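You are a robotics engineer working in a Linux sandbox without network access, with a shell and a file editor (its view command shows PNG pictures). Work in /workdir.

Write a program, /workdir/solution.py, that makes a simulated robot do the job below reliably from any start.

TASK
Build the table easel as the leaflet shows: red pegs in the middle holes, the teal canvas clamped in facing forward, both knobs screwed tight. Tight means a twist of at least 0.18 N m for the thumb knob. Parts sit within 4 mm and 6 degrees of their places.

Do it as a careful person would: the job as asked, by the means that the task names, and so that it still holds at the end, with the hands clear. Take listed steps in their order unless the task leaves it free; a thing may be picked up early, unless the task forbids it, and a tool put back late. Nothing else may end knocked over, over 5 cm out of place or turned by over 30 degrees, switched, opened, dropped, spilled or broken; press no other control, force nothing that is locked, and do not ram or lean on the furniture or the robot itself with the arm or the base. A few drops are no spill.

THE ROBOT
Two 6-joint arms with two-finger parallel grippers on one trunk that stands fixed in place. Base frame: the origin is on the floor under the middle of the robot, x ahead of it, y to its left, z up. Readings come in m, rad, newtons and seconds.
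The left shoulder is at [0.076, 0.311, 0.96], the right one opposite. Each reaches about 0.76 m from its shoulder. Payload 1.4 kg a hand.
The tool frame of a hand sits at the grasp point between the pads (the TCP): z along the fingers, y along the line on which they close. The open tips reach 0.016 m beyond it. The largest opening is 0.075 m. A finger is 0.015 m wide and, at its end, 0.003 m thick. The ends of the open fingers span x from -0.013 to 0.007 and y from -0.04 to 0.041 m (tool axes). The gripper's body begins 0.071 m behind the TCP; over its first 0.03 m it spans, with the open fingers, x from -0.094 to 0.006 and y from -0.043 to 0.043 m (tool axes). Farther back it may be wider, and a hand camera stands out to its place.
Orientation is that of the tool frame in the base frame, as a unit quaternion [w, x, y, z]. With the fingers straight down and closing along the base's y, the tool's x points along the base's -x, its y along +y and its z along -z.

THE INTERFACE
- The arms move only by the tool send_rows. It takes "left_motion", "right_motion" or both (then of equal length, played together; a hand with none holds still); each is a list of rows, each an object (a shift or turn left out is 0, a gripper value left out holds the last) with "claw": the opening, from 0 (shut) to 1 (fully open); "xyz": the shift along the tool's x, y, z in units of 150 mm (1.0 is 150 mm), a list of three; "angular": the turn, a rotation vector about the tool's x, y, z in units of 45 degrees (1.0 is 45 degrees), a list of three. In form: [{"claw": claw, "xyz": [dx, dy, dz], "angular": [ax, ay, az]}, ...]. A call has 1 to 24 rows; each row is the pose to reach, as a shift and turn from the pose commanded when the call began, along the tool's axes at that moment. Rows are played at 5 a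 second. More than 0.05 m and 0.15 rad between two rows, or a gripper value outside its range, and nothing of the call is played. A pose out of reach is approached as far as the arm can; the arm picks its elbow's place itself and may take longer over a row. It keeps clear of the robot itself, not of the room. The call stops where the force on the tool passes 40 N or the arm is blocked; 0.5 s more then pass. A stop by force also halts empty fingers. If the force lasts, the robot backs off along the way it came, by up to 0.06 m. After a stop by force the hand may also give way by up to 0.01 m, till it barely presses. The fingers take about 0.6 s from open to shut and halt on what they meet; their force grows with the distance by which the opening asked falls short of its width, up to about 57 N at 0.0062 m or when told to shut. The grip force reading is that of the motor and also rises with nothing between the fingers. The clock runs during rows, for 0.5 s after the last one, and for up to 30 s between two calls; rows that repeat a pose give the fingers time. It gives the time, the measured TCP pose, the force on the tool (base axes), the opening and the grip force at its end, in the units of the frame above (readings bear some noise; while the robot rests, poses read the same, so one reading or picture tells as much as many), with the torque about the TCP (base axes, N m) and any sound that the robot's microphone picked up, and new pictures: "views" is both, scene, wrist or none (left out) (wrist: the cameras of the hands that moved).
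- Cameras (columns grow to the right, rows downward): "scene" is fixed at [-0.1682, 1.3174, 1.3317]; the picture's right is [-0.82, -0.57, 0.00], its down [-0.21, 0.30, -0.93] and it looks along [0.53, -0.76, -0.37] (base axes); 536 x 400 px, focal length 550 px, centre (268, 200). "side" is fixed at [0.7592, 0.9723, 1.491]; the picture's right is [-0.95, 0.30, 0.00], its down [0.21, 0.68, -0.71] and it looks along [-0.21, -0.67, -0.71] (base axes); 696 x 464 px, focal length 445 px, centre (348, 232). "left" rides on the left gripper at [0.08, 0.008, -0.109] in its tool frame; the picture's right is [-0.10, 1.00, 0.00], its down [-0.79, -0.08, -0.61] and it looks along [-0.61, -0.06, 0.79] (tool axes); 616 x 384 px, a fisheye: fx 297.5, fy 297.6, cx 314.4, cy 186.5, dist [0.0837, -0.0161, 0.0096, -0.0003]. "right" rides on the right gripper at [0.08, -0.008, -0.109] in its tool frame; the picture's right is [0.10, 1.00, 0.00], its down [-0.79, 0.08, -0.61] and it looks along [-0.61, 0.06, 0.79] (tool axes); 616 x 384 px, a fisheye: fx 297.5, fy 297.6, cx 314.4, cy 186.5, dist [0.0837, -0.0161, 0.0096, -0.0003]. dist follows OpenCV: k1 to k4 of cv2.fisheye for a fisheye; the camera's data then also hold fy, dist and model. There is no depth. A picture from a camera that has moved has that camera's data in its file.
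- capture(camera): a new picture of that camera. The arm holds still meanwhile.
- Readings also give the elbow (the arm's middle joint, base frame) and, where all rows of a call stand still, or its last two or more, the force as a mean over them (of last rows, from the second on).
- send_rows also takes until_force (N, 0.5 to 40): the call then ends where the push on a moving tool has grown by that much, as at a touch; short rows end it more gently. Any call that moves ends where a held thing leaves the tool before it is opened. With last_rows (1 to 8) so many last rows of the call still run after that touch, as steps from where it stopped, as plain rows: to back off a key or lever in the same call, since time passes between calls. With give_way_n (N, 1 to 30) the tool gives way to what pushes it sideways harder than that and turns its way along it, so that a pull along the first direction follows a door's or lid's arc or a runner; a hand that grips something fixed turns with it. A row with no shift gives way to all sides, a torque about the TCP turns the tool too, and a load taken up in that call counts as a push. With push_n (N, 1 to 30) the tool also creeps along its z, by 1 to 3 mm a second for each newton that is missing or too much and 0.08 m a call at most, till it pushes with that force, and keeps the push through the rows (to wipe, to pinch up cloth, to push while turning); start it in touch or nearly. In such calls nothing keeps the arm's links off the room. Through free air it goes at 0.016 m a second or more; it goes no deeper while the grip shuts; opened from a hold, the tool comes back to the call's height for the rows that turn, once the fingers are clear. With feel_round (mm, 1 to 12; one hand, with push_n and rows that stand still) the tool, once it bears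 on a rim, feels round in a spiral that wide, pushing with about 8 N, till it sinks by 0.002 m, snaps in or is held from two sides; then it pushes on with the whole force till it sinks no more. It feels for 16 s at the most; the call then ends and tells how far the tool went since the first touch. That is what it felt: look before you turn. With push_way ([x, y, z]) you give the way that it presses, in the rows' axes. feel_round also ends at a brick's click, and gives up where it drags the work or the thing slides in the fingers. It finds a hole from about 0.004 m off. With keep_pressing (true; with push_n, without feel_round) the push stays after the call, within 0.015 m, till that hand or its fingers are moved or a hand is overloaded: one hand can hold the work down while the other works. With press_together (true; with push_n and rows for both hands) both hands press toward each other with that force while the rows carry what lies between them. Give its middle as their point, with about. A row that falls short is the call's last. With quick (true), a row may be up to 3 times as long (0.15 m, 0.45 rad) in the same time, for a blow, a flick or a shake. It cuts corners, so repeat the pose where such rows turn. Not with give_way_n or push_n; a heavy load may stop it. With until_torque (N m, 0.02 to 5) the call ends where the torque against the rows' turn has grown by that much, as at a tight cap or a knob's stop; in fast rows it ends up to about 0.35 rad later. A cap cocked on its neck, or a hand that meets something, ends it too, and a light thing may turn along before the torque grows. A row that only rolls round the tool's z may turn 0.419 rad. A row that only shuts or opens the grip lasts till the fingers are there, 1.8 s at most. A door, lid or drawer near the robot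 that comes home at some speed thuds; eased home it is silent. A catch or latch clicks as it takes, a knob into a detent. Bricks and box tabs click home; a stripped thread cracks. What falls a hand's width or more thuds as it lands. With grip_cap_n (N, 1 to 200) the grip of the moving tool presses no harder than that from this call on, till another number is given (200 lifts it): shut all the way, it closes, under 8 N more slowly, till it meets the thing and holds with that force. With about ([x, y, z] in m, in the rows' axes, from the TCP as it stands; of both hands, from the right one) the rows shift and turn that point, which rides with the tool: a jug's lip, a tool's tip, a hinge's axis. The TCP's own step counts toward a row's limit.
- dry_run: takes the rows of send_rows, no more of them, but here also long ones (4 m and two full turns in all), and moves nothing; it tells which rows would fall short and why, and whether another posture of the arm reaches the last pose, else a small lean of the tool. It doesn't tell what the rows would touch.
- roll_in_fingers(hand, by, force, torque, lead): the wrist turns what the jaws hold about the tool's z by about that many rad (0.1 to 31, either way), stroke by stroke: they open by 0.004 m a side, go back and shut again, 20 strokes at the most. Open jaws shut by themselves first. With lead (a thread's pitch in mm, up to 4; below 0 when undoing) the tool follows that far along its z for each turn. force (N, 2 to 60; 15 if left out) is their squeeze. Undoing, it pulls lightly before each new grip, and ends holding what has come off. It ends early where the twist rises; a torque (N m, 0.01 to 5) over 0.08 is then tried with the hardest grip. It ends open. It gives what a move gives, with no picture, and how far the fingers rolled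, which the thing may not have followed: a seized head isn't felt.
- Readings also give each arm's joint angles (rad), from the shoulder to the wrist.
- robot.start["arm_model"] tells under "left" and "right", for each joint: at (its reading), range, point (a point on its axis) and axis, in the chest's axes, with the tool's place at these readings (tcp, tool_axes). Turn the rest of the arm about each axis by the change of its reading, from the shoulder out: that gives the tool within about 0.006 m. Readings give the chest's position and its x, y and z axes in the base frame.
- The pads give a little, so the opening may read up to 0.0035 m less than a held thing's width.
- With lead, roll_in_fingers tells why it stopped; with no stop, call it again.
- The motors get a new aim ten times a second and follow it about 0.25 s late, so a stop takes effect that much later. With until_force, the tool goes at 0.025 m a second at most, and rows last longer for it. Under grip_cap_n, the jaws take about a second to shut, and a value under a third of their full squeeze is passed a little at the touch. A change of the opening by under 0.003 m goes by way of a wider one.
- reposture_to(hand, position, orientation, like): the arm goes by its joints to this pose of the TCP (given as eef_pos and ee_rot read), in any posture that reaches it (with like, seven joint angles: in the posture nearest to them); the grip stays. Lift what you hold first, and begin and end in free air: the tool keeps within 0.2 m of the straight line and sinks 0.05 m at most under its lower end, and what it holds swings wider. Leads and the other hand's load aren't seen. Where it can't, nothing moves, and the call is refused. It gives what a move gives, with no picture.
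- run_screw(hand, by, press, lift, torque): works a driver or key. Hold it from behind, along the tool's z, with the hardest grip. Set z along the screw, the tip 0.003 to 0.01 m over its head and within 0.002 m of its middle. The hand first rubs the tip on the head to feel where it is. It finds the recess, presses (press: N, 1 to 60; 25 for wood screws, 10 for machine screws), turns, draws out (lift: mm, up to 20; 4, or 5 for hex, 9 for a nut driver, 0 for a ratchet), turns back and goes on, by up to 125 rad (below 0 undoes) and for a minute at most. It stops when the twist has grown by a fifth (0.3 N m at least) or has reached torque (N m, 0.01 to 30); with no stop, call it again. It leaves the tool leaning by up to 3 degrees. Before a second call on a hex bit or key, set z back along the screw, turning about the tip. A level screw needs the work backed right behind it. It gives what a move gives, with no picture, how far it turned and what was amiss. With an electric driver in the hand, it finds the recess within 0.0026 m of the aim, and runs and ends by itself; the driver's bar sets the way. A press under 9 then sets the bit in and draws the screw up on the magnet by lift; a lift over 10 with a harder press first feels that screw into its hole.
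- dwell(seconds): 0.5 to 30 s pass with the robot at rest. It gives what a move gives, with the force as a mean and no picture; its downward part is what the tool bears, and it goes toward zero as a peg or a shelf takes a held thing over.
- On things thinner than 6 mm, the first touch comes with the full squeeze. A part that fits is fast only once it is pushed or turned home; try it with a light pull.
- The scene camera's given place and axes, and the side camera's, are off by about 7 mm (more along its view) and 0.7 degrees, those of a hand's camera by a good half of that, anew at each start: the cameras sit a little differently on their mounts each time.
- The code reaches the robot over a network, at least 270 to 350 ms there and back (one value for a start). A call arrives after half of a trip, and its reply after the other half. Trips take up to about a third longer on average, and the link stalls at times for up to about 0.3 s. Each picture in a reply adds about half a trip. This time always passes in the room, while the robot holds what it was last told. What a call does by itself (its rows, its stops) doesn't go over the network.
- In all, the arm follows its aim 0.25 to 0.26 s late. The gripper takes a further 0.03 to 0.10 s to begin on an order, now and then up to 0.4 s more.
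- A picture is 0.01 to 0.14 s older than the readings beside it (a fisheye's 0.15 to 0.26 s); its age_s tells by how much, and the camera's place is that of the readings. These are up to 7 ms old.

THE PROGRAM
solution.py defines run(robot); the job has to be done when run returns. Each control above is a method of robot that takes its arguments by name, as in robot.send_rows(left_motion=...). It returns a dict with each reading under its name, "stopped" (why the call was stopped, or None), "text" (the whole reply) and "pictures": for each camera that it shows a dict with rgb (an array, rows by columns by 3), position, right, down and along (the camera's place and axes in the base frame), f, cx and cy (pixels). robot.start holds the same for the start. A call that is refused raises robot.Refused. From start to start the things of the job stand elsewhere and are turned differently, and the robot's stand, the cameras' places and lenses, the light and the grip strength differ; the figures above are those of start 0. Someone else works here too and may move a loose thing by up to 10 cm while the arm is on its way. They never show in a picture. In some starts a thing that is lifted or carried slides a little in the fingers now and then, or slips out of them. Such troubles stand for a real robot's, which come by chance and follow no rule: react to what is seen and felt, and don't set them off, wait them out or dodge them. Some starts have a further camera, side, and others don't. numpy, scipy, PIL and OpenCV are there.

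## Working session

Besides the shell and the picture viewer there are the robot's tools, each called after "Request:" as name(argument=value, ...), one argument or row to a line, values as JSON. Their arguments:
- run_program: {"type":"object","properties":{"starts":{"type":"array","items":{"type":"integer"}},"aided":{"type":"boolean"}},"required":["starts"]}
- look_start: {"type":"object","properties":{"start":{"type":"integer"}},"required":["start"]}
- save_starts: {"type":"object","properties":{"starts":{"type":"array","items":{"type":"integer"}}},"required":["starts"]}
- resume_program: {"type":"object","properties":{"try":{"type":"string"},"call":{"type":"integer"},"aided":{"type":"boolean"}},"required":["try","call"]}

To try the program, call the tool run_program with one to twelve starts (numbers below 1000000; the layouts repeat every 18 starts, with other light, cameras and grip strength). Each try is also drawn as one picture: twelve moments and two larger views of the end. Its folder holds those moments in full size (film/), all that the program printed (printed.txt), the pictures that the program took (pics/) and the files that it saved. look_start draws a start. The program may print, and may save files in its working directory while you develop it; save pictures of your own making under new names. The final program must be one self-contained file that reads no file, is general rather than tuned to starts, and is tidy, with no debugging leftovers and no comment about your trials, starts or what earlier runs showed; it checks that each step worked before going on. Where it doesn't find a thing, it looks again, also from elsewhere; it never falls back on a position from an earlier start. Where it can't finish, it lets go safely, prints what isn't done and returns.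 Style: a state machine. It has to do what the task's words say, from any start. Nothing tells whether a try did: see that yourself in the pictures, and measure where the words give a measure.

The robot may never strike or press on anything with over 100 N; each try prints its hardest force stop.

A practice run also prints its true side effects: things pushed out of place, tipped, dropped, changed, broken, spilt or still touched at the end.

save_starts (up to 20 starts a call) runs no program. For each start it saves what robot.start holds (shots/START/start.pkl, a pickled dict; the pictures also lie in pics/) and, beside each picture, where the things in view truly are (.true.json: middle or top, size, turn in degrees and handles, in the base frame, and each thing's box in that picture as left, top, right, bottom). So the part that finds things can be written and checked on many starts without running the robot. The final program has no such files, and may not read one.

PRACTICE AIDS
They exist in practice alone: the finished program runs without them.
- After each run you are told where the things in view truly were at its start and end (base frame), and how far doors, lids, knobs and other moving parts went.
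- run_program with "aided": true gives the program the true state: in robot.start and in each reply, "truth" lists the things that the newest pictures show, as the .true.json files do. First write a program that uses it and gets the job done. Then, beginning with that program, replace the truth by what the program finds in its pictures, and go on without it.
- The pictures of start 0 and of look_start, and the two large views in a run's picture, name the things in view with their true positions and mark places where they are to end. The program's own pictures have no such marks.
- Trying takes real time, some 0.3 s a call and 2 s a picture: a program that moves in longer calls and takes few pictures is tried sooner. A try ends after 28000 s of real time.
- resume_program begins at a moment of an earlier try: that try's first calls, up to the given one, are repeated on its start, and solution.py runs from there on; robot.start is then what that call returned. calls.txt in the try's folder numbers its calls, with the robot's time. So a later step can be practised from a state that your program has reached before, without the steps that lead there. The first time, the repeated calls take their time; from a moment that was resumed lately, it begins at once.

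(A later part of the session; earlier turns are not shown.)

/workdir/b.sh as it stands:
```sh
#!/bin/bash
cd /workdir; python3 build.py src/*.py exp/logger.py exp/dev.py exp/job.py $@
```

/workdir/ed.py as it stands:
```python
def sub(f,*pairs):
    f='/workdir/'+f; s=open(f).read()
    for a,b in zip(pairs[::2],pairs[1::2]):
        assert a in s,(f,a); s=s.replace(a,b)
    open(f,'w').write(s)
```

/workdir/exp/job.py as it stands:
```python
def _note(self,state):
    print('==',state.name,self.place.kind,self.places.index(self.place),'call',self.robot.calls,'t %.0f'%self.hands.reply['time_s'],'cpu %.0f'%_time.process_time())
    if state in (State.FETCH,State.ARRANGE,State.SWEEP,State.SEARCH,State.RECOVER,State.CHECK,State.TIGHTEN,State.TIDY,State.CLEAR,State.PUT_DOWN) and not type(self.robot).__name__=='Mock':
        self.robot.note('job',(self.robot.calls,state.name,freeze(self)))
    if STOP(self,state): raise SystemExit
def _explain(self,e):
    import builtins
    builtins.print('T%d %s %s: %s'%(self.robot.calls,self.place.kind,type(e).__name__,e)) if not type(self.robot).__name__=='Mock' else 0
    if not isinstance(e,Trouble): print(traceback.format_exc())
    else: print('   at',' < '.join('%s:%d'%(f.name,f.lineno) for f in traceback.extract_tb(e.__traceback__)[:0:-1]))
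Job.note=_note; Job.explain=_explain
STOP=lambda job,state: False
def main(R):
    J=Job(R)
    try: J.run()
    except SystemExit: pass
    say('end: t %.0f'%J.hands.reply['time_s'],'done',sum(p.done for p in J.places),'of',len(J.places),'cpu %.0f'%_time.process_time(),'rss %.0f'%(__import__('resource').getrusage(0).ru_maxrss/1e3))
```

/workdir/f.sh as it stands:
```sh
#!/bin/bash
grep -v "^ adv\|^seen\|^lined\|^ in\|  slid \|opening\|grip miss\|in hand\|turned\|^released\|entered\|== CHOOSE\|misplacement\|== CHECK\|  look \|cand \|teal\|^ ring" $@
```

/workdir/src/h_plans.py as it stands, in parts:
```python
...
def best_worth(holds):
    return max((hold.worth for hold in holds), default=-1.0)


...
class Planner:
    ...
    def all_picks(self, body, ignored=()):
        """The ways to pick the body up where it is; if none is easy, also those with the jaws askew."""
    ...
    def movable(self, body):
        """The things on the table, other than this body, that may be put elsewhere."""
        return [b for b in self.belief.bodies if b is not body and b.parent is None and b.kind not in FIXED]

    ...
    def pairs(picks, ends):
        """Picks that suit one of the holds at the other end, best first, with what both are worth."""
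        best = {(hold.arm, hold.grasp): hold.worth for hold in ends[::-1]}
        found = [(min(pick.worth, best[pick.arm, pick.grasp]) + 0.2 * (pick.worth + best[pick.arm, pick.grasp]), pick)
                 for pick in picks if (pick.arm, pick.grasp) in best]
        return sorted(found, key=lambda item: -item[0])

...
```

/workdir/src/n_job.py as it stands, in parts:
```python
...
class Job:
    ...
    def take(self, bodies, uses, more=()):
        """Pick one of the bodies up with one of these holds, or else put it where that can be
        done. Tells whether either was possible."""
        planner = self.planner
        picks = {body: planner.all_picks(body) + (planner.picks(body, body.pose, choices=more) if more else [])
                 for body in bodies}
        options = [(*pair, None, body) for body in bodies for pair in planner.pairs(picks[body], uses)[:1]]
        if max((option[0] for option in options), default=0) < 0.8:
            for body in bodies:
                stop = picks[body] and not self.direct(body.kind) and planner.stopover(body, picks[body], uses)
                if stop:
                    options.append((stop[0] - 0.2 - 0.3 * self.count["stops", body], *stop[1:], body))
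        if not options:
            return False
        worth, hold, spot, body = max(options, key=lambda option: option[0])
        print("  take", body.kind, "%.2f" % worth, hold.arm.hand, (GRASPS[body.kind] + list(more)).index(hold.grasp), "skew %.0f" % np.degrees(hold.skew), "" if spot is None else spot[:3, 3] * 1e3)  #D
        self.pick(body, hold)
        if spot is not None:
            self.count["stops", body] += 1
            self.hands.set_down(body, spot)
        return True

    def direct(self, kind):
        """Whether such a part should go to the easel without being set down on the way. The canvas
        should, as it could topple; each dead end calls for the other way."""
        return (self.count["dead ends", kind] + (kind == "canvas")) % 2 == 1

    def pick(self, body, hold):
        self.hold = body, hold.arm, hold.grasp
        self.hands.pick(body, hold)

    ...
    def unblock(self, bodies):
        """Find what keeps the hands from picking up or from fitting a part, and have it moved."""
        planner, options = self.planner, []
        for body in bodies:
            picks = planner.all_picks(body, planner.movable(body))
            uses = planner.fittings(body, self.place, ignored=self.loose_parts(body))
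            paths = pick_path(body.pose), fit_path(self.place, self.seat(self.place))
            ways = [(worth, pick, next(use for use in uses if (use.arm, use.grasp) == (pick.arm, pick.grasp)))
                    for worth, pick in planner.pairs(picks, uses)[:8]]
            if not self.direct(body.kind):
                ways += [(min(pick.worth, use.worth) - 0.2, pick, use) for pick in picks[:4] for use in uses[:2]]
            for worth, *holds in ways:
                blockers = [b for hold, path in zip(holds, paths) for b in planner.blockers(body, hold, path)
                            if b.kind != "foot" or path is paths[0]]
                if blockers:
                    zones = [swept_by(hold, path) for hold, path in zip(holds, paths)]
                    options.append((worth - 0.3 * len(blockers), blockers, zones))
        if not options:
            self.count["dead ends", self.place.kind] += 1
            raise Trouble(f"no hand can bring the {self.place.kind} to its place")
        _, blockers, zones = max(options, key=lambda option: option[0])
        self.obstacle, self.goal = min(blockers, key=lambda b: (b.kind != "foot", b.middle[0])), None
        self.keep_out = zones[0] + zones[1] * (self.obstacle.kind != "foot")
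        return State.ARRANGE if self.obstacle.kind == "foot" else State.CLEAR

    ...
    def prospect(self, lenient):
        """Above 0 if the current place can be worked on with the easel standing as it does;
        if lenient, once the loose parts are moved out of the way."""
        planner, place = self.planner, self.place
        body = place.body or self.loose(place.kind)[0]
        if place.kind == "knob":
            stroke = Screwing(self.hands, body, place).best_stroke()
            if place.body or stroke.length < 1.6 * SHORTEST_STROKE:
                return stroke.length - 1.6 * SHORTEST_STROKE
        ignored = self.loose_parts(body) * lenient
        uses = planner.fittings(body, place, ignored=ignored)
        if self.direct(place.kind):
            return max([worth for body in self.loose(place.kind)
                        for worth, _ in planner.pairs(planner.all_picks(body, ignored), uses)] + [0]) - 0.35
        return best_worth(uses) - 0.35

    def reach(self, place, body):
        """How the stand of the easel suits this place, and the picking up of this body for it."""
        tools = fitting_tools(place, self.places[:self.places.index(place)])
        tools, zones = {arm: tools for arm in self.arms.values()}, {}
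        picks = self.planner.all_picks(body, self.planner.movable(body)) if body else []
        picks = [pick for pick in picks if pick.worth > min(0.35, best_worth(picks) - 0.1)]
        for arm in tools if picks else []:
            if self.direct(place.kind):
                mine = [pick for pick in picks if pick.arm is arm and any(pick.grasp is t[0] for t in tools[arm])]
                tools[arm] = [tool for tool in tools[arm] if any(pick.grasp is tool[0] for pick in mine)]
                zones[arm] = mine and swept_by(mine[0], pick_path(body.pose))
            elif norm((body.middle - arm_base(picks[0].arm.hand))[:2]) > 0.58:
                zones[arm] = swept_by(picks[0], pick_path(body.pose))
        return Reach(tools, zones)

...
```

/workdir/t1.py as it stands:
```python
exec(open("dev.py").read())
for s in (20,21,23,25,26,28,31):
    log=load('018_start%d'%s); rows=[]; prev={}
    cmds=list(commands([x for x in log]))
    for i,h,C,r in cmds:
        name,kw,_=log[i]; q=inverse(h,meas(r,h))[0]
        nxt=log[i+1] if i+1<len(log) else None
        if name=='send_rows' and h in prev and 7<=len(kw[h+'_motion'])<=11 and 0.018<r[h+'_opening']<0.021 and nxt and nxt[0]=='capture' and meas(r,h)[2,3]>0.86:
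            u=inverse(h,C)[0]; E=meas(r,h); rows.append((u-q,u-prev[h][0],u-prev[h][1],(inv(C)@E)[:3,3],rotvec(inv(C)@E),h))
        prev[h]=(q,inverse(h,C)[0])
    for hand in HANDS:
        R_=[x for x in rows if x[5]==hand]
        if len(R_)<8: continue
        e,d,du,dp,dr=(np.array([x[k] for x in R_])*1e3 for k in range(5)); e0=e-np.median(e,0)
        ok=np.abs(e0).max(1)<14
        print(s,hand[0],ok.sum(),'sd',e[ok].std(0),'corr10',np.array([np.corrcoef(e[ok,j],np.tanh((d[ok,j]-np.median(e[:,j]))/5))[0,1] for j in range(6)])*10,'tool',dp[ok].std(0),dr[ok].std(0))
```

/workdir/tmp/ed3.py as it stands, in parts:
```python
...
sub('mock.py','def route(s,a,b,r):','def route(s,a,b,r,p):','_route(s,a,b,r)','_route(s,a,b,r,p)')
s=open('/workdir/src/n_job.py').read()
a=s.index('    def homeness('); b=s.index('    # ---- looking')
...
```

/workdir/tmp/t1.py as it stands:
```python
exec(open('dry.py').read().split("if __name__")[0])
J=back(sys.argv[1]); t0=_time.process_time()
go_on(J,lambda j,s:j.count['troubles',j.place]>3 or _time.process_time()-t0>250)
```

```bash
cd /workdir; export OMP_NUM_THREADS=1 OPENBLAS_NUM_THREADS=1
python3 - <<'E'
from ed import sub
sub('src/n_job.py','''planner.pairs(planner.all_picks(body, ignored), uses)] + [0]) - 0.35''','''planner.pairs(planner.all_picks(body, ignored), uses)] + [0]) - 0.55''')
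E
./b.sh
(python3 dry.py 14 > tmp/o1.txt 2>&1 &  python3 tmp/t1.py 10_F5 > tmp/o2.txt 2>&1; wait); cat tmp/o1.txt; ./f.sh tmp/dry14.txt | cut -c1-150 | grep -v "== SWEEP\|far \[\]\|route"| head -90;  ./f.sh tmp/o2.txt | cut -c1-150 | grep -v "== SWEEP\|far \[\]\|route"| head -70
```

```text
built 3513 lines
14 cpu 184 robot 1034 push 2 slide 2 clear 0 take 15 troubles 0 Not done: canvas block back in its place
== SURVEY upright 0 call 2 t 7 cpu 2
  far [('canvas', array([ 756.0,  113.0,  797.0]))]
   plan canvas block 1 [11  7] to 713 130 -129 worth 2.37
  take upright 1.45 left 59 skew 0 
  far [('canvas', array([ 756.0,  113.0,  797.0]))]
   plan canvas block 1 [11  7] to 713 130 -129 worth 2.37
  push canvas block left [  -9.7    2.2    0.0] 30 [ 756.0  113.0  753.0] []
  pushed [ 739.4  121.3  753.0] off [   0.0    0.0    0.0    0.0    0.0    0.0] [] [   0.0   -0.0   -0.0    0.0    0.0    0.0]
  far [('canvas', array([ 739.4,  121.3,  797.0]))]
   plan canvas block 1 [11  4] to 715 138 -129 worth 2.25
  push canvas block left [  -9.2    3.8    0.0] 30 [ 739.4  121.3  753.0] []
  pushed [ 724.5  132.2  753.0] off [   0.0    0.0    0.0    0.0    0.0    0.0] [] [   0.0   -0.0   -0.0    0.0    0.0    0.0]
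== PUT_DOWN upright 0 call 24 t 78 cpu 14
== FETCH upright 0 call 33 t 103 cpu 17
  fetch upright 0.96 False
  take upright 0.86 left 5 skew 0 
== FIT upright 1 call 38 t 115 cpu 17
== FETCH upright 0 call 49 t 148 cpu 19
  fetch upright -1.00 False
== ARRANGE upright 0 call 49 t 148 cpu 19
   way 2 [ 523.0  236.0] -168 2 []
  slide left 20 2 of 2
  easel at [  -0.6    0.2    0.0    0.0    0.0   -0.2]
== FETCH upright 0 call 61 t 181 cpu 52
  fetch upright 0.88 True
  take upright 0.97 left 19 skew 0 
== FIT upright 0 call 66 t 196 cpu 55
== FETCH peg 2 call 77 t 228 cpu 58
  fetch peg 0.73 False
  take peg 1.04 left 1 skew 0 
== FIT peg 2 call 85 t 253 cpu 64
== FETCH peg 3 call 96 t 288 cpu 68
  fetch peg 0.76 False
  take peg 0.72 right 13 skew 0 [ 374.0  106.0  747.0]
== FETCH peg 3 call 108 t 323 cpu 72
  fetch peg 0.76 False
  take peg 1.00 left 34 skew 0 
== FIT peg 3 call 115 t 345 cpu 75
== FETCH ledge 4 call 125 t 374 cpu 77
  fetch ledge 0.89 False
  take ledge 1.22 left 110 skew 0 
== FIT ledge 4 call 132 t 395 cpu 78
== FETCH canvas 5 call 154 t 462 cpu 83
  fetch canvas 0.79 False
  take canvas 0.36 right 14 skew -16 
== FIT canvas 5 call 160 t 479 cpu 86
== TIDY clamp 6 call 170 t 508 cpu 92
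   plan canvas block 1 [1 5] to 768 98 -119 worth 0.30
   plan canvas block 1 [2 5] to 778 86 -124 worth 0.09
   plan canvas block 2 [1 0] to 770 100 -119 worth 0.29
   plan canvas block 2 [6 0] to 775 105 -119 worth 0.30
   plan canvas block 2 [2 0] to 771 97 -120 worth 0.26
   plan canvas block 2 [3 0] to 774 91 -119 worth 0.23
   plan canvas block 2 [4 0] to 776 86 -117 worth 0.12
== TIDY clamp 6 call 170 t 508 cpu 93
   plan canvas block 1 [1 5] to 768 98 -119 worth 0.30
   plan canvas block 1 [2 5] to 778 86 -124 worth 0.09
   plan canvas block 2 [1 0] to 774 96 -115 worth 0.32
   plan canvas block 2 [6 0] to 775 105 -119 worth 0.30
   plan canvas block 2 [2 0] to 771 97 -120 worth 0.26
   plan canvas block 2 [3 0] to 774 91 -119 worth 0.23
   plan canvas block 2 [4 0] to 776 86 -117 worth 0.12
== TIDY clamp 6 call 170 t 508 cpu 94
   plan canvas block 1 [1 5] to 768 98 -119 worth 0.30
   plan canvas block 1 [2 5] to 778 86 -124 worth 0.09
   plan canvas block 2 [1 0] to 770 100 -119 worth 0.29
   plan canvas block 2 [6 0] to 775 105 -119 worth 0.30
   plan canvas block 2 [2 0] to 771 97 -120 worth 0.26
   plan canvas block 2 [3 0] to 774 91 -119 worth 0.23
   plan canvas block 2 [4 0] to 776 86 -117 worth 0.12
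== TIDY clamp 6 call 170 t 508 cpu 95
   plan canvas block 1 [1 5] to 768 98 -119 worth 0.30
   plan canvas block 1 [2 5] to 778 86 -124 worth 0.09
   plan canvas block 2 [1 0] to 774 96 -115 worth 0.32
   plan canvas block 2 [6 0] to 775 105 -119 worth 0.30
   plan canvas block 2 [2 0] to 771 97 -120 worth 0.26
   plan canvas block 2 [3 0] to 774 91 -119 worth 0.23
   plan canvas block 2 [4 0] to 776 86 -117 worth 0.12
== TIDY clamp 6 call 170 t 508 cpu 96
   plan canvas block 1 [1 5] to 768 98 -119 worth 0.30
   plan canvas block 1 [2 5] to 778 86 -124 worth 0.09
   plan canvas block 2 [6 0] to 775 105 -119 worth 0.30
   plan canvas block 2 [1 0] to 774 96 -115 worth 0.32
   plan canvas block 2 [2 0] to 771 97 -120 worth 0.26
   plan canvas block 2 [3 0] to 774 91 -119 worth 0.23
   plan canvas block 2 [4 0] to 776 86 -117 worth 0.12
== TIDY clamp 6 call 170 t 508 cpu 97
   plan canvas block 1 [1 5] to 768 98 -119 worth 0.30
   plan canvas block 1 [2 5] to 778 86 -124 worth 0.09
   plan canvas block 2 [6 0] to 775 105 -119 worth 0.30
== SURVEY canvas 5 call 0 t 417 cpu 2
== FETCH canvas 5 call 0 t 417 cpu 2
  fetch canvas 0.80 False
== ARRANGE canvas 5 call 0 t 417 cpu 3
   way 4 [ 454.6  305.1] 80 0 []
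   way 2 [ 424.6  275.1] 80 0 []
   way 8 [ 439.6  365.1] 90 0 []
   way 6 [ 409.6  335.1] 90 0 []
   way 13 [ 439.6  440.1] 100 2 []
  slide left 69 13 of 13
  easel at [   0.2   -0.8    0.0    0.0    0.0    0.3]
== FETCH canvas 5 call 23 t 49 cpu 35
  fetch canvas 0.73 True
  take canvas 0.59 left 24 skew 8 
== FIT canvas 5 call 29 t 67 cpu 38
== FETCH clamp 6 call 40 t 101 cpu 55
  fetch clamp 0.71 False
  take clamp 0.91 left 62 skew 0 
== FIT clamp 6 call 49 t 132 cpu 66
== FETCH rail 7 call 68 t 187 cpu 71
  fetch rail 0.75 False
  take rail 0.66 right 38 skew 0 [ 454.0 -154.8  740.0]
== FETCH rail 7 call 81 t 223 cpu 76
  fetch rail 0.75 False
  take rail 1.00 left 4 skew 0 
== FIT rail 7 call 88 t 245 cpu 77
  far [('knob', array([ 694.0,   31.0,  750.0]))]
   plan knob 2 [23  1] to 656 -67 -59 worth 0.48
   plan knob 2 [22  2] to 656 -69 -59 worth 0.49
   plan knob 3 [9 4] to 750 212 -59 worth 0.48
   plan knob 3 [0 0] to 656 -66 -59 worth 0.47
   plan knob 3 [22  0] to 656 -66 -59 worth 0.47
   plan knob 3 [21  1] to 656 -70 -59 worth 0.49
   plan knob 3 [20  0] to 656 -69 -59 worth 0.49
   plan knob 3 [10  2] to 736 230 -59 worth 0.53
   plan knob 2 [23  1] to 656 -67 -59 worth 0.48
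   plan knob 2 [22  2] to 656 -69 -59 worth 0.49
   plan knob 3 [9 1] to 750 190 -59 worth 0.45
   plan knob 2 [0 0] to 711 71 -59 worth 0.26
   plan knob 3 [22  0] to 656 -66 -59 worth 0.47
   plan knob 3 [21  1] to 656 -70 -59 worth 0.49
   plan knob 3 [20  0] to 646 -84 -59 worth 0.54
   plan knob 3 [10  2] to 736 190 -59 worth 0.52
== FETCH knob 8 call 100 t 284 cpu 85
  fetch knob 0.92 False
  take knob 1.29 left 9 skew 0 
== FIT knob 8 call 107 t 308 cpu 90
== TIGHTEN knob 8 call 122 t 354 cpu 98
  stroke left [   6.0  168.0   15.0]
  far [('knob', array([ 694.0,   31.0,  750.0]))]
   plan knob 2 [23  1] to 656 -67 -59 worth 0.48
   plan knob 2 [22  2] to 656 -69 -59 worth 0.49
   plan knob 3 [0 0] to 656 -66 -59 worth 0.47
   plan knob 3 [22  0] to 656 -66 -59 worth 0.47
   plan knob 3 [21  1] to 656 -70 -59 worth 0.49
   plan knob 3 [20  0] to 656 -69 -59 worth 0.49
   plan knob 3 [9 4] to 750 212 -59 worth 0.48
   plan knob 3 [10  2] to 736 230 -59 worth 0.53
   plan knob 2 [23  1] to 656 -67 -59 worth 0.48
   plan knob 2 [22  2] to 656 -69 -59 worth 0.49
   plan knob 3 [9 1] to 750 190 -59 worth 0.45
   plan knob 2 [0 0] to 711 71 -59 worth 0.26
   plan knob 3 [22  0] to 656 -66 -59 worth 0.47
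   plan knob 3 [21  1] to 656 -70 -59 worth 0.49
   plan knob 3 [20  0] to 646 -84 -59 worth 0.54
   plan knob 3 [10  2] to 736 190 -59 worth 0.52
== FETCH knob 9 call 140 t 403 cpu 104
  fetch knob 0.95 False
Trouble while trying to pick up the next part: no hand can bring the knob to its place
   at unblock:294 < fetch:273
```

```bash
cd /workdir; export OMP_NUM_THREADS=1 OPENBLAS_NUM_THREADS=1
python3 - <<'E'
from ed import sub
sub('src/n_job.py','''planner.pairs(planner.all_picks(body, ignored), uses)] + [0]) - 0.55''','''planner.pairs(self.good_picks(body, ignored), uses)] + [0]) - 0.35''',
'''        picks = self.planner.all_picks(body, self.planner.movable(body)) if body else []
        picks = [pick for pick in picks if pick.worth > min(0.35, best_worth(picks) - 0.1)]
''','''        picks = self.good_picks(body, self.planner.movable(body)) if body else []
''',
'''        picks = {body: planner.all_picks(body) + (planner''','''        picks = {body: self.good_picks(body) + (planner''',
'''            picks = planner.all_picks(body, planner.movable(body))
            uses''','''            picks = self.good_picks(body, planner.movable(body))
            uses''',
'''    def direct(self, kind):
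''','''    def good_picks(self, body, ignored=()):
        """The ways to pick the body up; of the canvas, at first only the gentlest."""
        picks = self.planner.all_picks(body, ignored)
        if body.kind == "canvas":
            best = best_worth(self.planner.all_picks(body, self.planner.movable(body)))
            picks = [pick for pick in picks if pick.worth > best - 0.15 - 0.15 * self.count["troubles", self.place]]
        return picks

    def direct(self, kind):
''')
E
./b.sh
(python3 tmp/t1.py 14_F5 > tmp/o1.txt 2>&1 &  python3 tmp/t1.py 10_F5 > tmp/o2.txt 2>&1; wait); for f in tmp/o1.txt tmp/o2.txt; do ./f.sh $f | cut -c1-150 | grep -v "== SWEEP\|far \[\]\|route\|== FIT\|== FETCH"| head -40; done
```

```text
built 3520 lines
== SURVEY canvas 5 call 0 t 462 cpu 1
  fetch canvas 0.79 False
== CLEAR canvas 5 call 0 t 462 cpu 6
  clear cup [ 581.1 -144.0  740.0]
  fetch canvas 0.79 False
  take canvas 1.11 right 14 skew 0 
  fetch clamp 0.94 False
  take clamp 0.97 left 63 skew 0 [ 536.2  515.9  740.0]
  fetch clamp 0.94 False
  take clamp 1.17 left 94 skew 0 
  fetch rail 0.97 False
  take rail 1.36 left 2 skew 0 
  fetch knob 0.98 False
  take knob 1.37 left 9 skew 0 
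== TIGHTEN knob 8 call 105 t 302 cpu 37
  stroke left [ 156.0  240.0   52.0]
  fetch knob 0.98 False
  take knob 1.38 left 9 skew 0 
== TIGHTEN knob 9 call 139 t 398 cpu 42
  stroke left [ 150.0  264.0   52.0]
  fetch cup 0.74 False
  take cup 1.08 right 7 skew 0 
  fetch cup -1.00 False
== ARRANGE cup 10 call 170 t 485 cpu 48
   way 7 [ 493.7  146.0] 132 2 []
  slide left 20 7 of 7
  easel at [   1.6    0.5    0.0    0.0    0.0    0.3]
  fetch cup 0.70 True
  take cup 1.03 right 9 skew 0 
== INSPECT cup 10 call 206 t 580 cpu 84
== LEAVE cup 10 call 213 t 606 cpu 87
The easel is built.
== SURVEY canvas 5 call 0 t 417 cpu 2
  fetch canvas 0.80 False
== ARRANGE canvas 5 call 0 t 417 cpu 4
   way 11 [ 424.6  245.1] -180 2 []
  slide left 69 9 of 11
  easel at [   0.1   -0.6    0.0    0.0    0.0   -0.0]
  slide left 55 3 of 3
  easel at [   0.8   -0.4    0.0    0.0    0.0   -0.1]
  fetch canvas 0.78 True
  take canvas 1.02 right 14 skew 0 
  fetch clamp 0.95 False
  take clamp 1.33 left 40 skew 0 
  fetch rail 0.98 False
  take rail 0.66 right 38 skew 0 [ 494.8 -162.2  740.0]
  fetch rail 0.98 False
  take rail 1.37 left 15 skew 0 
  fetch knob 0.99 False
  take knob 1.38 left 9 skew 0 
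== TIGHTEN knob 8 call 122 t 343 cpu 70
  stroke left [ 138.0  252.0   45.0]
  fetch knob 0.98 False
== ARRANGE knob 9 call 140 t 392 cpu 73
   way 8 [ 438.8  320.5] 110 2 []
  slide left 20 8 of 8
  easel at [  -1.1    0.0    0.0    0.0    0.0    0.1]
  fetch knob 0.93 True
  take knob 1.00 left 11 skew 0 
== TIGHTEN knob 9 call 176 t 492 cpu 104
  stroke left [  18.0  186.0   15.0]
  fetch cup 0.73 False
  take cup 1.08 right 9 skew 0 
  fetch cup 0.69 False
  take cup 1.03 left 9 skew 0 
== INSPECT cup 11 call 228 t 648 cpu 122
== LEAVE cup 11 call 234 t 672 cpu 127
The easel is built.
```

```bash
cd /workdir; export OMP_NUM_THREADS=1 OPENBLAS_NUM_THREADS=1
cat > exp/stop2.py <<'E'
_T0=_time.time()
STOP=lambda job,state: _time.time()-_T0>4200 or sum(v for k,v in job.count.items() if k[0]=='troubles')>14
E
./b.sh exp/stop2.py; (nohup nice -n 19 python3 dry.py 4 6 8 12 15 16 17 > tmp/dA.out 2>&1 &) ; sleep 5
```

```text
built 3524 lines
```

Request:
run_program(
  starts=[108,109,110,113,115,117],
  aided=true,
)

```text
start 108: the program ran to its end; ended at 542 s after 221 calls; force stops 0; side effects: none; picture: runs/021_start108/film.png
truly, at the start (base frame, m): easel foot middle [0.528, 0.221, 0.769], turned -94.0 degrees; easel upright middle [0.54, 0.376, 0.747], turned -94.0 degrees; stop peg middle [0.74, 0.046, 0.747], turned 112.0 degrees; palette cup middle [0.427, -0.079, 0.754], turned -113.0 degrees; easel upright middle [0.528, 0.442, 0.747], turned -86.0 degrees; stop peg middle [0.578, -0.293, 0.747], turned -1.0 degrees; palette cup middle [0.568, 0.0, 0.754], turned 176.0 degrees; easel ledge middle [0.55, 0.585, 0.75], turned 143.0 degrees; teal canvas middle [0.665, -0.018, 0.797], turned -90.0 degrees; canvas clamp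 middle [0.452, 0.021, 0.748], turned 167.0 degrees; head rail middle [0.47, -0.166, 0.746], turned 153.0 degrees; thumb knob middle [0.742, -0.078, 0.75], turned 180.0 degrees; thumb knob middle [0.509, -0.267, 0.75], turned -110.0 degrees; peg block middle [0.612, -0.175, 0.753], turned -90.0 degrees; canvas block middle [0.665, -0.018, 0.753], turned -90.0 degrees
truly, at the end (base frame, m): easel foot middle [0.523, 0.22, 0.769], turned -95.0 degrees; easel upright middle [0.535, 0.269, 0.888], turned -95.0 degrees; stop peg middle [0.691, 0.185, 0.747], turned -73.0 degrees; palette cup middle [0.427, -0.079, 0.754], turned -113.0 degrees; easel upright middle [0.526, 0.17, 0.888], turned -95.0 degrees; stop peg middle [0.516, 0.271, 0.827], turned -139.0 degrees; palette cup middle [0.568, 0.0, 0.754], turned 176.0 degrees; easel ledge middle [0.55, 0.585, 0.75], turned 143.0 degrees; teal canvas middle [0.665, -0.018, 0.797], turned -90.0 degrees; canvas clamp middle [0.452, 0.021, 0.748], turned 167.0 degrees; head rail middle [0.47, -0.166, 0.746], turned 153.0 degrees; thumb knob middle [0.702, -0.148, 0.75], turned 177.0 degrees; thumb knob middle [0.509, -0.267, 0.75], turned -110.0 degrees; canvas block middle [0.665, -0.018, 0.753], turned -90.0 degrees; easel leaflet middle [0.8, 0.492, 0.873], turned -88.0 degrees; peg block middle [0.612, -0.175, 0.753], turned -90.0 degrees
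T188 peg Trouble: the fingers stop 6 mm from their place on the peg
FAILED IndexError('list index out of range')

start 109: the program ran to its end; ended at 426 s after 156 calls; force stops 0; side effects: none; picture: runs/021_start109/film.png
truly, at the start (base frame, m): easel foot middle [0.544, 0.16, 0.769], turned 94.0 degrees; easel upright middle [0.497, 0.352, 0.747], turned -88.0 degrees; stop peg middle [0.57, -0.119, 0.747], turned 8.0 degrees; palette cup middle [0.539, -0.05, 0.754], turned -16.0 degrees; easel upright middle [0.464, 0.412, 0.747], turned -82.0 degrees; stop peg middle [0.466, -0.279, 0.747], turned -116.0 degrees; palette cup middle [0.751, -0.244, 0.754], turned 152.0 degrees; easel ledge middle [0.497, 0.498, 0.75], turned 4.0 degrees; teal canvas middle [0.653, -0.084, 0.797], turned -85.0 degrees; canvas clamp middle [0.434, -0.092, 0.748], turned 49.0 degrees; head rail middle [0.329, -0.069, 0.746], turned -78.0 degrees; thumb knob middle [0.371, 0.091, 0.75], turned 146.0 degrees; thumb knob middle [0.5, -0.229, 0.75], turned 122.0 degrees; peg block middle [0.562, -0.225, 0.753], turned -90.0 degrees; canvas block middle [0.653, -0.084, 0.753], turned -85.0 degrees
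truly, at the end (base frame, m): easel foot middle [0.543, 0.16, 0.769], turned 95.0 degrees; easel upright middle [0.531, 0.209, 0.888], turned -85.0 degrees; stop peg middle [0.57, -0.119, 0.747], turned 8.0 degrees; palette cup middle [0.539, -0.05, 0.754], turned -16.0 degrees; easel upright middle [0.417, 0.143, 0.767], turned 57.0 degrees; stop peg middle [0.466, -0.279, 0.747], turned -116.0 degrees; palette cup middle [0.751, -0.244, 0.754], turned 152.0 degrees; easel ledge middle [0.497, 0.498, 0.75], turned 4.0 degrees; teal canvas middle [0.653, -0.084, 0.797], turned -85.0 degrees; canvas clamp middle [0.434, -0.092, 0.748], turned 49.0 degrees; head rail middle [0.329, -0.069, 0.746], turned -78.0 degrees; thumb knob middle [0.371, 0.091, 0.75], turned 146.0 degrees; thumb knob middle [0.5, -0.229, 0.75], turned 122.0 degrees
T154 upright IndexError: list index out of range
T154 upright IndexError: list index out of range
T154 upright IndexError: list index out of range
T154 upright IndexError: list index out of range
T154 upright IndexError: list index out of range
T154 upright IndexError: list index out of range
T154 upright IndexError: list index out of range
T154 upright IndexError: list index out of range
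T154 upright IndexError: list index out of range
T154 upright IndexError: list index out of range
end: t 426 done 1 of 12 cpu 107 rss 527

start 110: the program ran to its end; ended at 2616 s after 1078 calls; force stops 0; side effects: none; picture: runs/021_start110/film.png
truly, at the start (base frame, m): easel foot middle [0.575, 0.154, 0.769], turned -88.0 degrees; easel upright middle [0.515, 0.347, 0.747], turned -82.0 degrees; stop peg middle [0.58, -0.092, 0.747], turned 128.0 degrees; palette cup middle [0.418, 0.068, 0.754], turned -4.0 degrees; easel upright middle [0.531, 0.407, 0.747], turned -91.0 degrees; stop peg middle [0.695, -0.219, 0.747], turned -95.0 degrees; palette cup middle [0.544, -0.299, 0.754], turned 88.0 degrees; easel ledge middle [0.51, 0.466, 0.75], turned -1.0 degrees; teal canvas middle [0.664, -0.068, 0.797], turned -89.0 degrees; canvas clamp middle [0.404, 0.191, 0.748], turned -110.0 degrees; head rail middle [0.467, -0.076, 0.746], turned -41.0 degrees; thumb knob middle [0.488, -0.248, 0.75], turned 5.0 degrees; thumb knob middle [0.73, -0.102, 0.75], turned 158.0 degrees; peg block middle [0.612, -0.225, 0.753], turned -90.0 degrees; canvas block middle [0.664, -0.068, 0.753], turned -89.0 degrees
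truly, at the end (base frame, m): easel foot middle [0.472, 0.322, 0.769], turned -9.0 degrees; easel upright middle [0.523, 0.321, 0.888], turned -9.0 degrees; stop peg middle [0.519, 0.301, 0.827], turned -12.0 degrees; palette cup middle [0.418, 0.068, 0.754], turned -4.0 degrees; easel upright middle [0.424, 0.336, 0.888], turned -9.0 degrees; palette cup middle [0.544, -0.299, 0.754], turned 88.0 degrees; easel ledge middle [0.47, 0.305, 0.845], turned -9.0 degrees; teal canvas middle [0.474, 0.315, 0.899], turned -9.0 degrees; canvas clamp middle [0.474, 0.333, 0.951], turned -9.0 degrees; head rail middle [0.477, 0.354, 1.003], turned -9.0 degrees; thumb knob middle [0.428, 0.364, 1.019], turned 111.0 degrees; thumb knob middle [0.527, 0.35, 1.024], turned 142.0 degrees; easel leaflet middle [0.801, 0.394, 0.873], turned -92.0 degrees
T142 upright Trouble: the knob is not where it was
T159 upright Trouble: the knob is not where it was
T195 upright Trouble: the knob is not where it was
end: t 2616 done 9 of 12 cpu 373 rss 471

start 113: the program ran to its end; ended at 2576 s after 1078 calls; force stops 0; side effects: none; picture: runs/021_start113/film.png
truly, at the start (base frame, m): easel foot middle [0.511, 0.158, 0.769], turned -88.0 degrees; easel upright middle [0.474, 0.339, 0.747], turned -97.0 degrees; stop peg middle [0.534, -0.037, 0.747], turned 66.0 degrees; palette cup middle [0.429, -0.203, 0.754], turned 31.0 degrees; easel upright middle [0.47, 0.418, 0.747], turned -96.0 degrees; stop peg middle [0.62, -0.239, 0.747], turned 166.0 degrees; palette cup middle [0.614, -0.312, 0.754], turned -18.0 degrees; easel ledge middle [0.47, 0.512, 0.75], turned -7.0 degrees; teal canvas middle [0.664, -0.067, 0.797], turned -112.0 degrees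; canvas clamp middle [0.416, -0.015, 0.749], turned -11.0 degrees; head rail middle [0.514, -0.116, 0.746], turned 175.0 degrees; thumb knob middle [0.391, -0.113, 0.75], turned -3.0 degrees; thumb knob middle [0.351, -0.165, 0.75], turned -51.0 degrees; peg block middle [0.562, -0.225, 0.753], turned -90.0 degrees; canvas block middle [0.664, -0.067, 0.753], turned -112.0 degrees
truly, at the end (base frame, m): easel foot middle [0.453, 0.1, 0.769], turned -53.0 degrees; easel upright middle [0.428, 0.144, 0.888], turned -53.0 degrees; stop peg middle [0.412, 0.132, 0.827], turned -50.0 degrees; palette cup middle [0.429, -0.203, 0.754], turned 31.0 degrees; easel upright middle [0.489, 0.064, 0.888], turned -53.0 degrees; palette cup middle [0.614, -0.312, 0.754], turned -18.0 degrees; easel ledge middle [0.439, 0.089, 0.844], turned -53.0 degrees; teal canvas middle [0.442, 0.093, 0.899], turned -51.0 degrees; canvas clamp middle [0.462, 0.106, 0.953], turned -53.0 degrees; head rail middle [0.478, 0.12, 1.003], turned 127.0 degrees; thumb knob middle [0.511, 0.08, 1.019], turned 33.0 degrees; thumb knob middle [0.45, 0.161, 1.019], turned 18.0 degrees; canvas block middle [0.662, -0.066, 0.753], turned -112.0 degrees; peg block middle [0.562, -0.225, 0.753], turned -90.0 degrees
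T229 ledge Trouble: no hand can bring the ledge to its place
T452 clamp Trouble: no hand can bring the clamp to its place
end: t 2576 done 10 of 12 cpu 373 rss 459

start 115: the program ran to its end; ended at 2640 s after 1028 calls; force stops 0; side effects: none; picture: runs/021_start115/film.png
truly, at the start (base frame, m): easel foot middle [0.551, 0.231, 0.769], turned -88.0 degrees; easel upright middle [0.518, 0.41, 0.747], turned -93.0 degrees; stop peg middle [0.49, -0.225, 0.747], turned 61.0 degrees; palette cup middle [0.632, 0.017, 0.754], turned 143.0 degrees; easel upright middle [0.541, 0.466, 0.747], turned -91.0 degrees; stop peg middle [0.717, -0.195, 0.747], turned 2.0 degrees; palette cup middle [0.584, -0.274, 0.754], turned 101.0 degrees; easel ledge middle [0.521, 0.542, 0.75], turned -5.0 degrees; teal canvas middle [0.767, 0.116, 0.797], turned -102.0 degrees; canvas clamp middle [0.457, 0.032, 0.748], turned 2.0 degrees; head rail middle [0.506, -0.066, 0.746], turned -172.0 degrees; thumb knob middle [0.396, 0.117, 0.75], turned -61.0 degrees; thumb knob middle [0.462, -0.133, 0.75], turned 55.0 degrees; peg block middle [0.612, -0.175, 0.753], turned -90.0 degrees
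truly, at the end (base frame, m): easel foot middle [0.487, 0.269, 0.769], turned 119.0 degrees; easel upright middle [0.505, 0.222, 0.888], turned 119.0 degrees; stop peg middle [0.525, 0.232, 0.827], turned 142.0 degrees; palette cup middle [0.632, 0.017, 0.754], turned 143.0 degrees; easel upright middle [0.456, 0.309, 0.888], turned 119.0 degrees; palette cup middle [0.584, -0.274, 0.754], turned 101.0 degrees; easel ledge middle [0.501, 0.276, 0.845], turned 119.0 degrees; teal canvas middle [0.492, 0.272, 0.899], turned 119.0 degrees; canvas clamp middle [0.476, 0.262, 0.951], turned 119.0 degrees; head rail middle [0.458, 0.251, 1.003], turned 119.0 degrees; thumb knob middle [0.479, 0.207, 1.018], turned 9.0 degrees; thumb knob middle [0.431, 0.294, 1.018], turned 155.0 degrees
T449 canvas Trouble: the canvas does not lie as it did
T470 canvas Trouble: the canvas does not lie as it did
T494 canvas Trouble: the canvas is not where it was
end: t 2639 done 10 of 12 cpu 443 rss 435

start 117: the program ran to its end; ended at 1953 s after 796 calls; force stops 0; side effects: none; picture: runs/021_start117/film.png
truly, at the start (base frame, m): easel foot middle [0.531, 0.166, 0.769], turned -81.0 degrees; easel upright middle [0.543, 0.355, 0.747], turned -88.0 degrees; stop peg middle [0.507, -0.145, 0.747], turned 89.0 degrees; palette cup middle [0.424, -0.167, 0.754], turned -118.0 degrees; easel upright middle [0.554, 0.438, 0.747], turned -91.0 degrees; stop peg middle [0.501, -0.277, 0.747], turned -90.0 degrees; palette cup middle [0.725, -0.262, 0.754], turned 57.0 degrees; easel ledge middle [0.541, 0.555, 0.75], turned 15.0 degrees; teal canvas middle [0.636, -0.075, 0.797], turned -96.0 degrees; canvas clamp middle [0.474, -0.047, 0.749],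 turned -5.0 degrees; head rail middle [0.461, -0.106, 0.746], turned 0.0 degrees; thumb knob middle [0.563, -0.288, 0.75], turned -9.0 degrees; thumb knob middle [0.725, 0.026, 0.75], turned -164.0 degrees; canvas block middle [0.636, -0.075, 0.753], turned -96.0 degrees
truly, at the end (base frame, m): easel foot middle [0.56, 0.244, 0.769], turned 10.0 degrees; easel upright middle [0.51, 0.242, 0.888], turned 10.0 degrees; stop peg middle [0.612, 0.241, 0.827], turned 9.0 degrees; palette cup middle [0.424, -0.167, 0.754], turned -118.0 degrees; easel upright middle [0.608, 0.26, 0.888], turned 10.0 degrees; stop peg middle [0.514, 0.223, 0.827], turned 19.0 degrees; palette cup middle [0.725, -0.262, 0.754], turned 57.0 degrees; easel ledge middle [0.564, 0.228, 0.844], turned 10.0 degrees; teal canvas middle [0.569, 0.236, 0.903], turned 10.0 degrees; canvas clamp middle [0.557, 0.256, 0.953], turned 10.0 degrees; head rail middle [0.555, 0.277, 1.003], turned 10.0 degrees; thumb knob middle [0.563, -0.288, 0.75], turned -9.0 degrees; thumb knob middle [0.724, 0.041, 0.75], turned -173.0 degrees
T101 upright Trouble: the upright is not where it was
T575 canvas Trouble: no hand can get at the canvas to push it home
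T580 canvas Trouble: no hand can get at the canvas to push it home
T584 canvas Trouble: no hand can get at the canvas to push it home
T793 knob AttributeError: 'NoneType' object has no attribute 'T'
T793 knob AttributeError: 'NoneType' object has no attribute 'T'
T793 knob AttributeError: 'NoneType' object has no attribute 'T'
T793 knob AttributeError: 'NoneType' object has no attribute 'T'
T793 knob AttributeError: 'NoneType' object has no attribute 'T'
T793 knob AttributeError: 'NoneType' object has no attribute 'T'
T793 knob AttributeError: 'NoneType' object has no attribute 'T'
T793 knob AttributeError: 'NoneType' object has no attribute 'T'
T793 knob AttributeError: 'NoneType' object has no attribute 'T'
T793 knob AttributeError: 'NoneType' object has no attribute 'T'
end: t 1953 done 8 of 12 cpu 386 rss 469
```

```bash
cd /workdir; cat tmp/dA.out; ./f.sh runs/021_start108/log.txt | tail -40 | cut -c1-200; echo; ./f.sh runs/021_start109/log.txt | grep -n "" | sed -n '1,60p' | cut -c1-200
```

```text
4 cpu 239 robot 1058 push 0 slide 4 clear 2 take 14 troubles 2 The easel is built.
6 cpu 95 robot 987 push 0 slide 2 clear 0 take 14 troubles 0 The easel is built.
8 cpu 299 robot 253 push 0 slide 2 clear 0 take 3 troubles 0 Not done: peg, ledge, canvas, clamp, rail, knob, knob, cup, cup
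12 cpu 205 robot 1043 push 0 slide 2 clear 0 take 16 troubles 0 The easel is built.
15 cpu 169 robot 1084 push 0 slide 2 clear 0 take 17 troubles 1 The easel is built.
16 cpu 325 robot 894 push 1 slide 3 clear 0 take 13 troubles 1 Not done: knob, cup, cup
17 cpu 249 robot 993 push 0 slide 5 clear 0 take 13 troubles 1 Not done: cup
== FIT upright 1 call 157 t 397 cpu 97
== SWEEP peg 2 call 180 t 446 cpu 104
  far []
== FETCH peg 2 call 180 t 446 cpu 105
  fetch peg 0.82 False
  take peg 1.00 right 7 skew 0 
Trouble while trying to pick up the next part: the fingers stop 6 mm from their place on the peg
   at close_on:2262 < grip:2247 < pick:2275 < pick:3187 < take:3166 < fetch:3211
== RECOVER peg 2 call 188 t 470 cpu 108
== FETCH peg 2 call 190 t 475 cpu 109
  fetch peg 0.82 False
  take peg 0.88 right 9 skew 0 
== FIT peg 2 call 200 t 495 cpu 113
== SWEEP peg 3 call 221 t 542 cpu 121
  far []
== FETCH peg 3 call 221 t 542 cpu 121
  fetch peg 0.83 False
== ARRANGE peg 3 call 221 t 542 cpu 124
Traceback (most recent call last):
  File "solution.py", line 3464, in run
    try: main(R)
         ~~~~^^^
  File "solution.py", line 3516, in main
    try: J.run()
         ~~~~~^^
  File "solution.py", line 2975, in run
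    self.note(state)  #D
    ~~~~~~~~~^^^^^^^
  File "solution.py", line 3505, in _note
    self.robot.note('job',(self.robot.calls,state.name,freeze(self)))
                                                       ~~~~~~^^^^^^
  File "solution.py", line 3478, in freeze
    def freeze(o): f=io.BytesIO(); _P(f).dump(o); return f.getvalue()
                                   ~~~~~~~~~~^^^
  File "solution.py", line 3471, in persistent_id
    if isinstance(o,Shape): return ('shape',[k for k,v in SHAPES.items() if v is o][0])
                                            ~~~~~~~~~~~~~~~~~~~~~~~~~~~~~~~~~~~~~~~^^^
IndexError: list index out of range

FAILED IndexError('list index out of range')

1:== SURVEY upright 0 call 0 t 0 cpu 2
2:== SWEEP upright 0 call 38 t 118 cpu 55
3:  far []
4:== FETCH upright 0 call 38 t 118 cpu 58
5:  fetch upright 0.98 False
6:  take upright 0.90 left 17 skew 0 
7:== FIT upright 0 call 47 t 145 cpu 60
8:== SWEEP upright 1 call 69 t 189 cpu 67
9:  far []
10:== FETCH upright 1 call 69 t 189 cpu 68
11:  fetch upright 0.99 False
12:  take upright 0.65 left 21 skew 0 [ 356.3  340.4  747.0]
13:== SEARCH upright 1 call 89 t 235 cpu 71
14:   on easel upright 0 0.06 488
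15:   on easel upright 5 0.06 507
16:   on easel upright 11 0.06 486
17:   on easel upright 16 0.06 496
18:   on easel upright 22 0.05 494
19:   on easel upright 27 0.06 492
20:   on easel upright 32 0.05 497
21:   on easel upright 38 0.05 482
22:  search upright True [ 539.2  176.5  747.3]  [([0.468, 0.342, 0.747], -92.0, 90), ([0.514, 0.215, 0.777], -7.0, 77)]
23:== SWEEP upright 1 call 103 t 282 cpu 82
24:  far []
25:== FETCH upright 1 call 103 t 282 cpu 83
26:  fetch upright 0.99 False
27:  take upright 0.84 left 17 skew 0 
28:== FIT upright 1 call 115 t 317 cpu 86
29:== SEARCH upright 1 call 140 t 369 cpu 94
30:   on easel upright 0 0.79 65
31:   on easel upright 5 0.78 64
32:   on easel upright 11 0.78 66
33:   on easel upright 16 0.74 86
34:   on easel upright 22 0.78 66
35:   on easel upright 27 0.36 9
36:   on easel upright 32 0.78 65
37:   on easel upright 38 0.79 66
38:  search upright True [ 551.4  194.9  887.5] on easel [([0.531, 0.209, 0.888], -85.0, 13), ([0.417, 0.143, 0.767], 57.0, 101)]
39:== FETCH upright 0 call 154 t 416 cpu 106
40:Trouble while trying to pick up the next part: list index out of range
41:Traceback (most recent call last):
42:  File "solution.py", line 2977, in run
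43:    state = getattr(self, state.name.lower())()
44:  File "solution.py", line 3204, in fetch
45:    options = {place: planner.fittings(bodies[0], place) for place in self.open_places() if not place.body}
46:                                       ~~~~~~^^^
47:IndexError: list index out of range
48:
49:== RECOVER upright 0 call 154 t 416 cpu 106
50:== FETCH upright 0 call 154 t 416 cpu 106
51:Trouble while trying to pick up the next part: list index out of range
52:Traceback (most recent call last):
53:  File "solution.py", line 2977, in run
54:    state = getattr(self, state.name.lower())()
55:  File "solution.py", line 3204, in fetch
56:    options = {place: planner.fittings(bodies[0], place) for place in self.open_places() if not place.body}
57:                                       ~~~~~~^^^
58:IndexError: list index out of range
59:
60:== RECOVER upright 0 call 154 t 416 cpu 106
```

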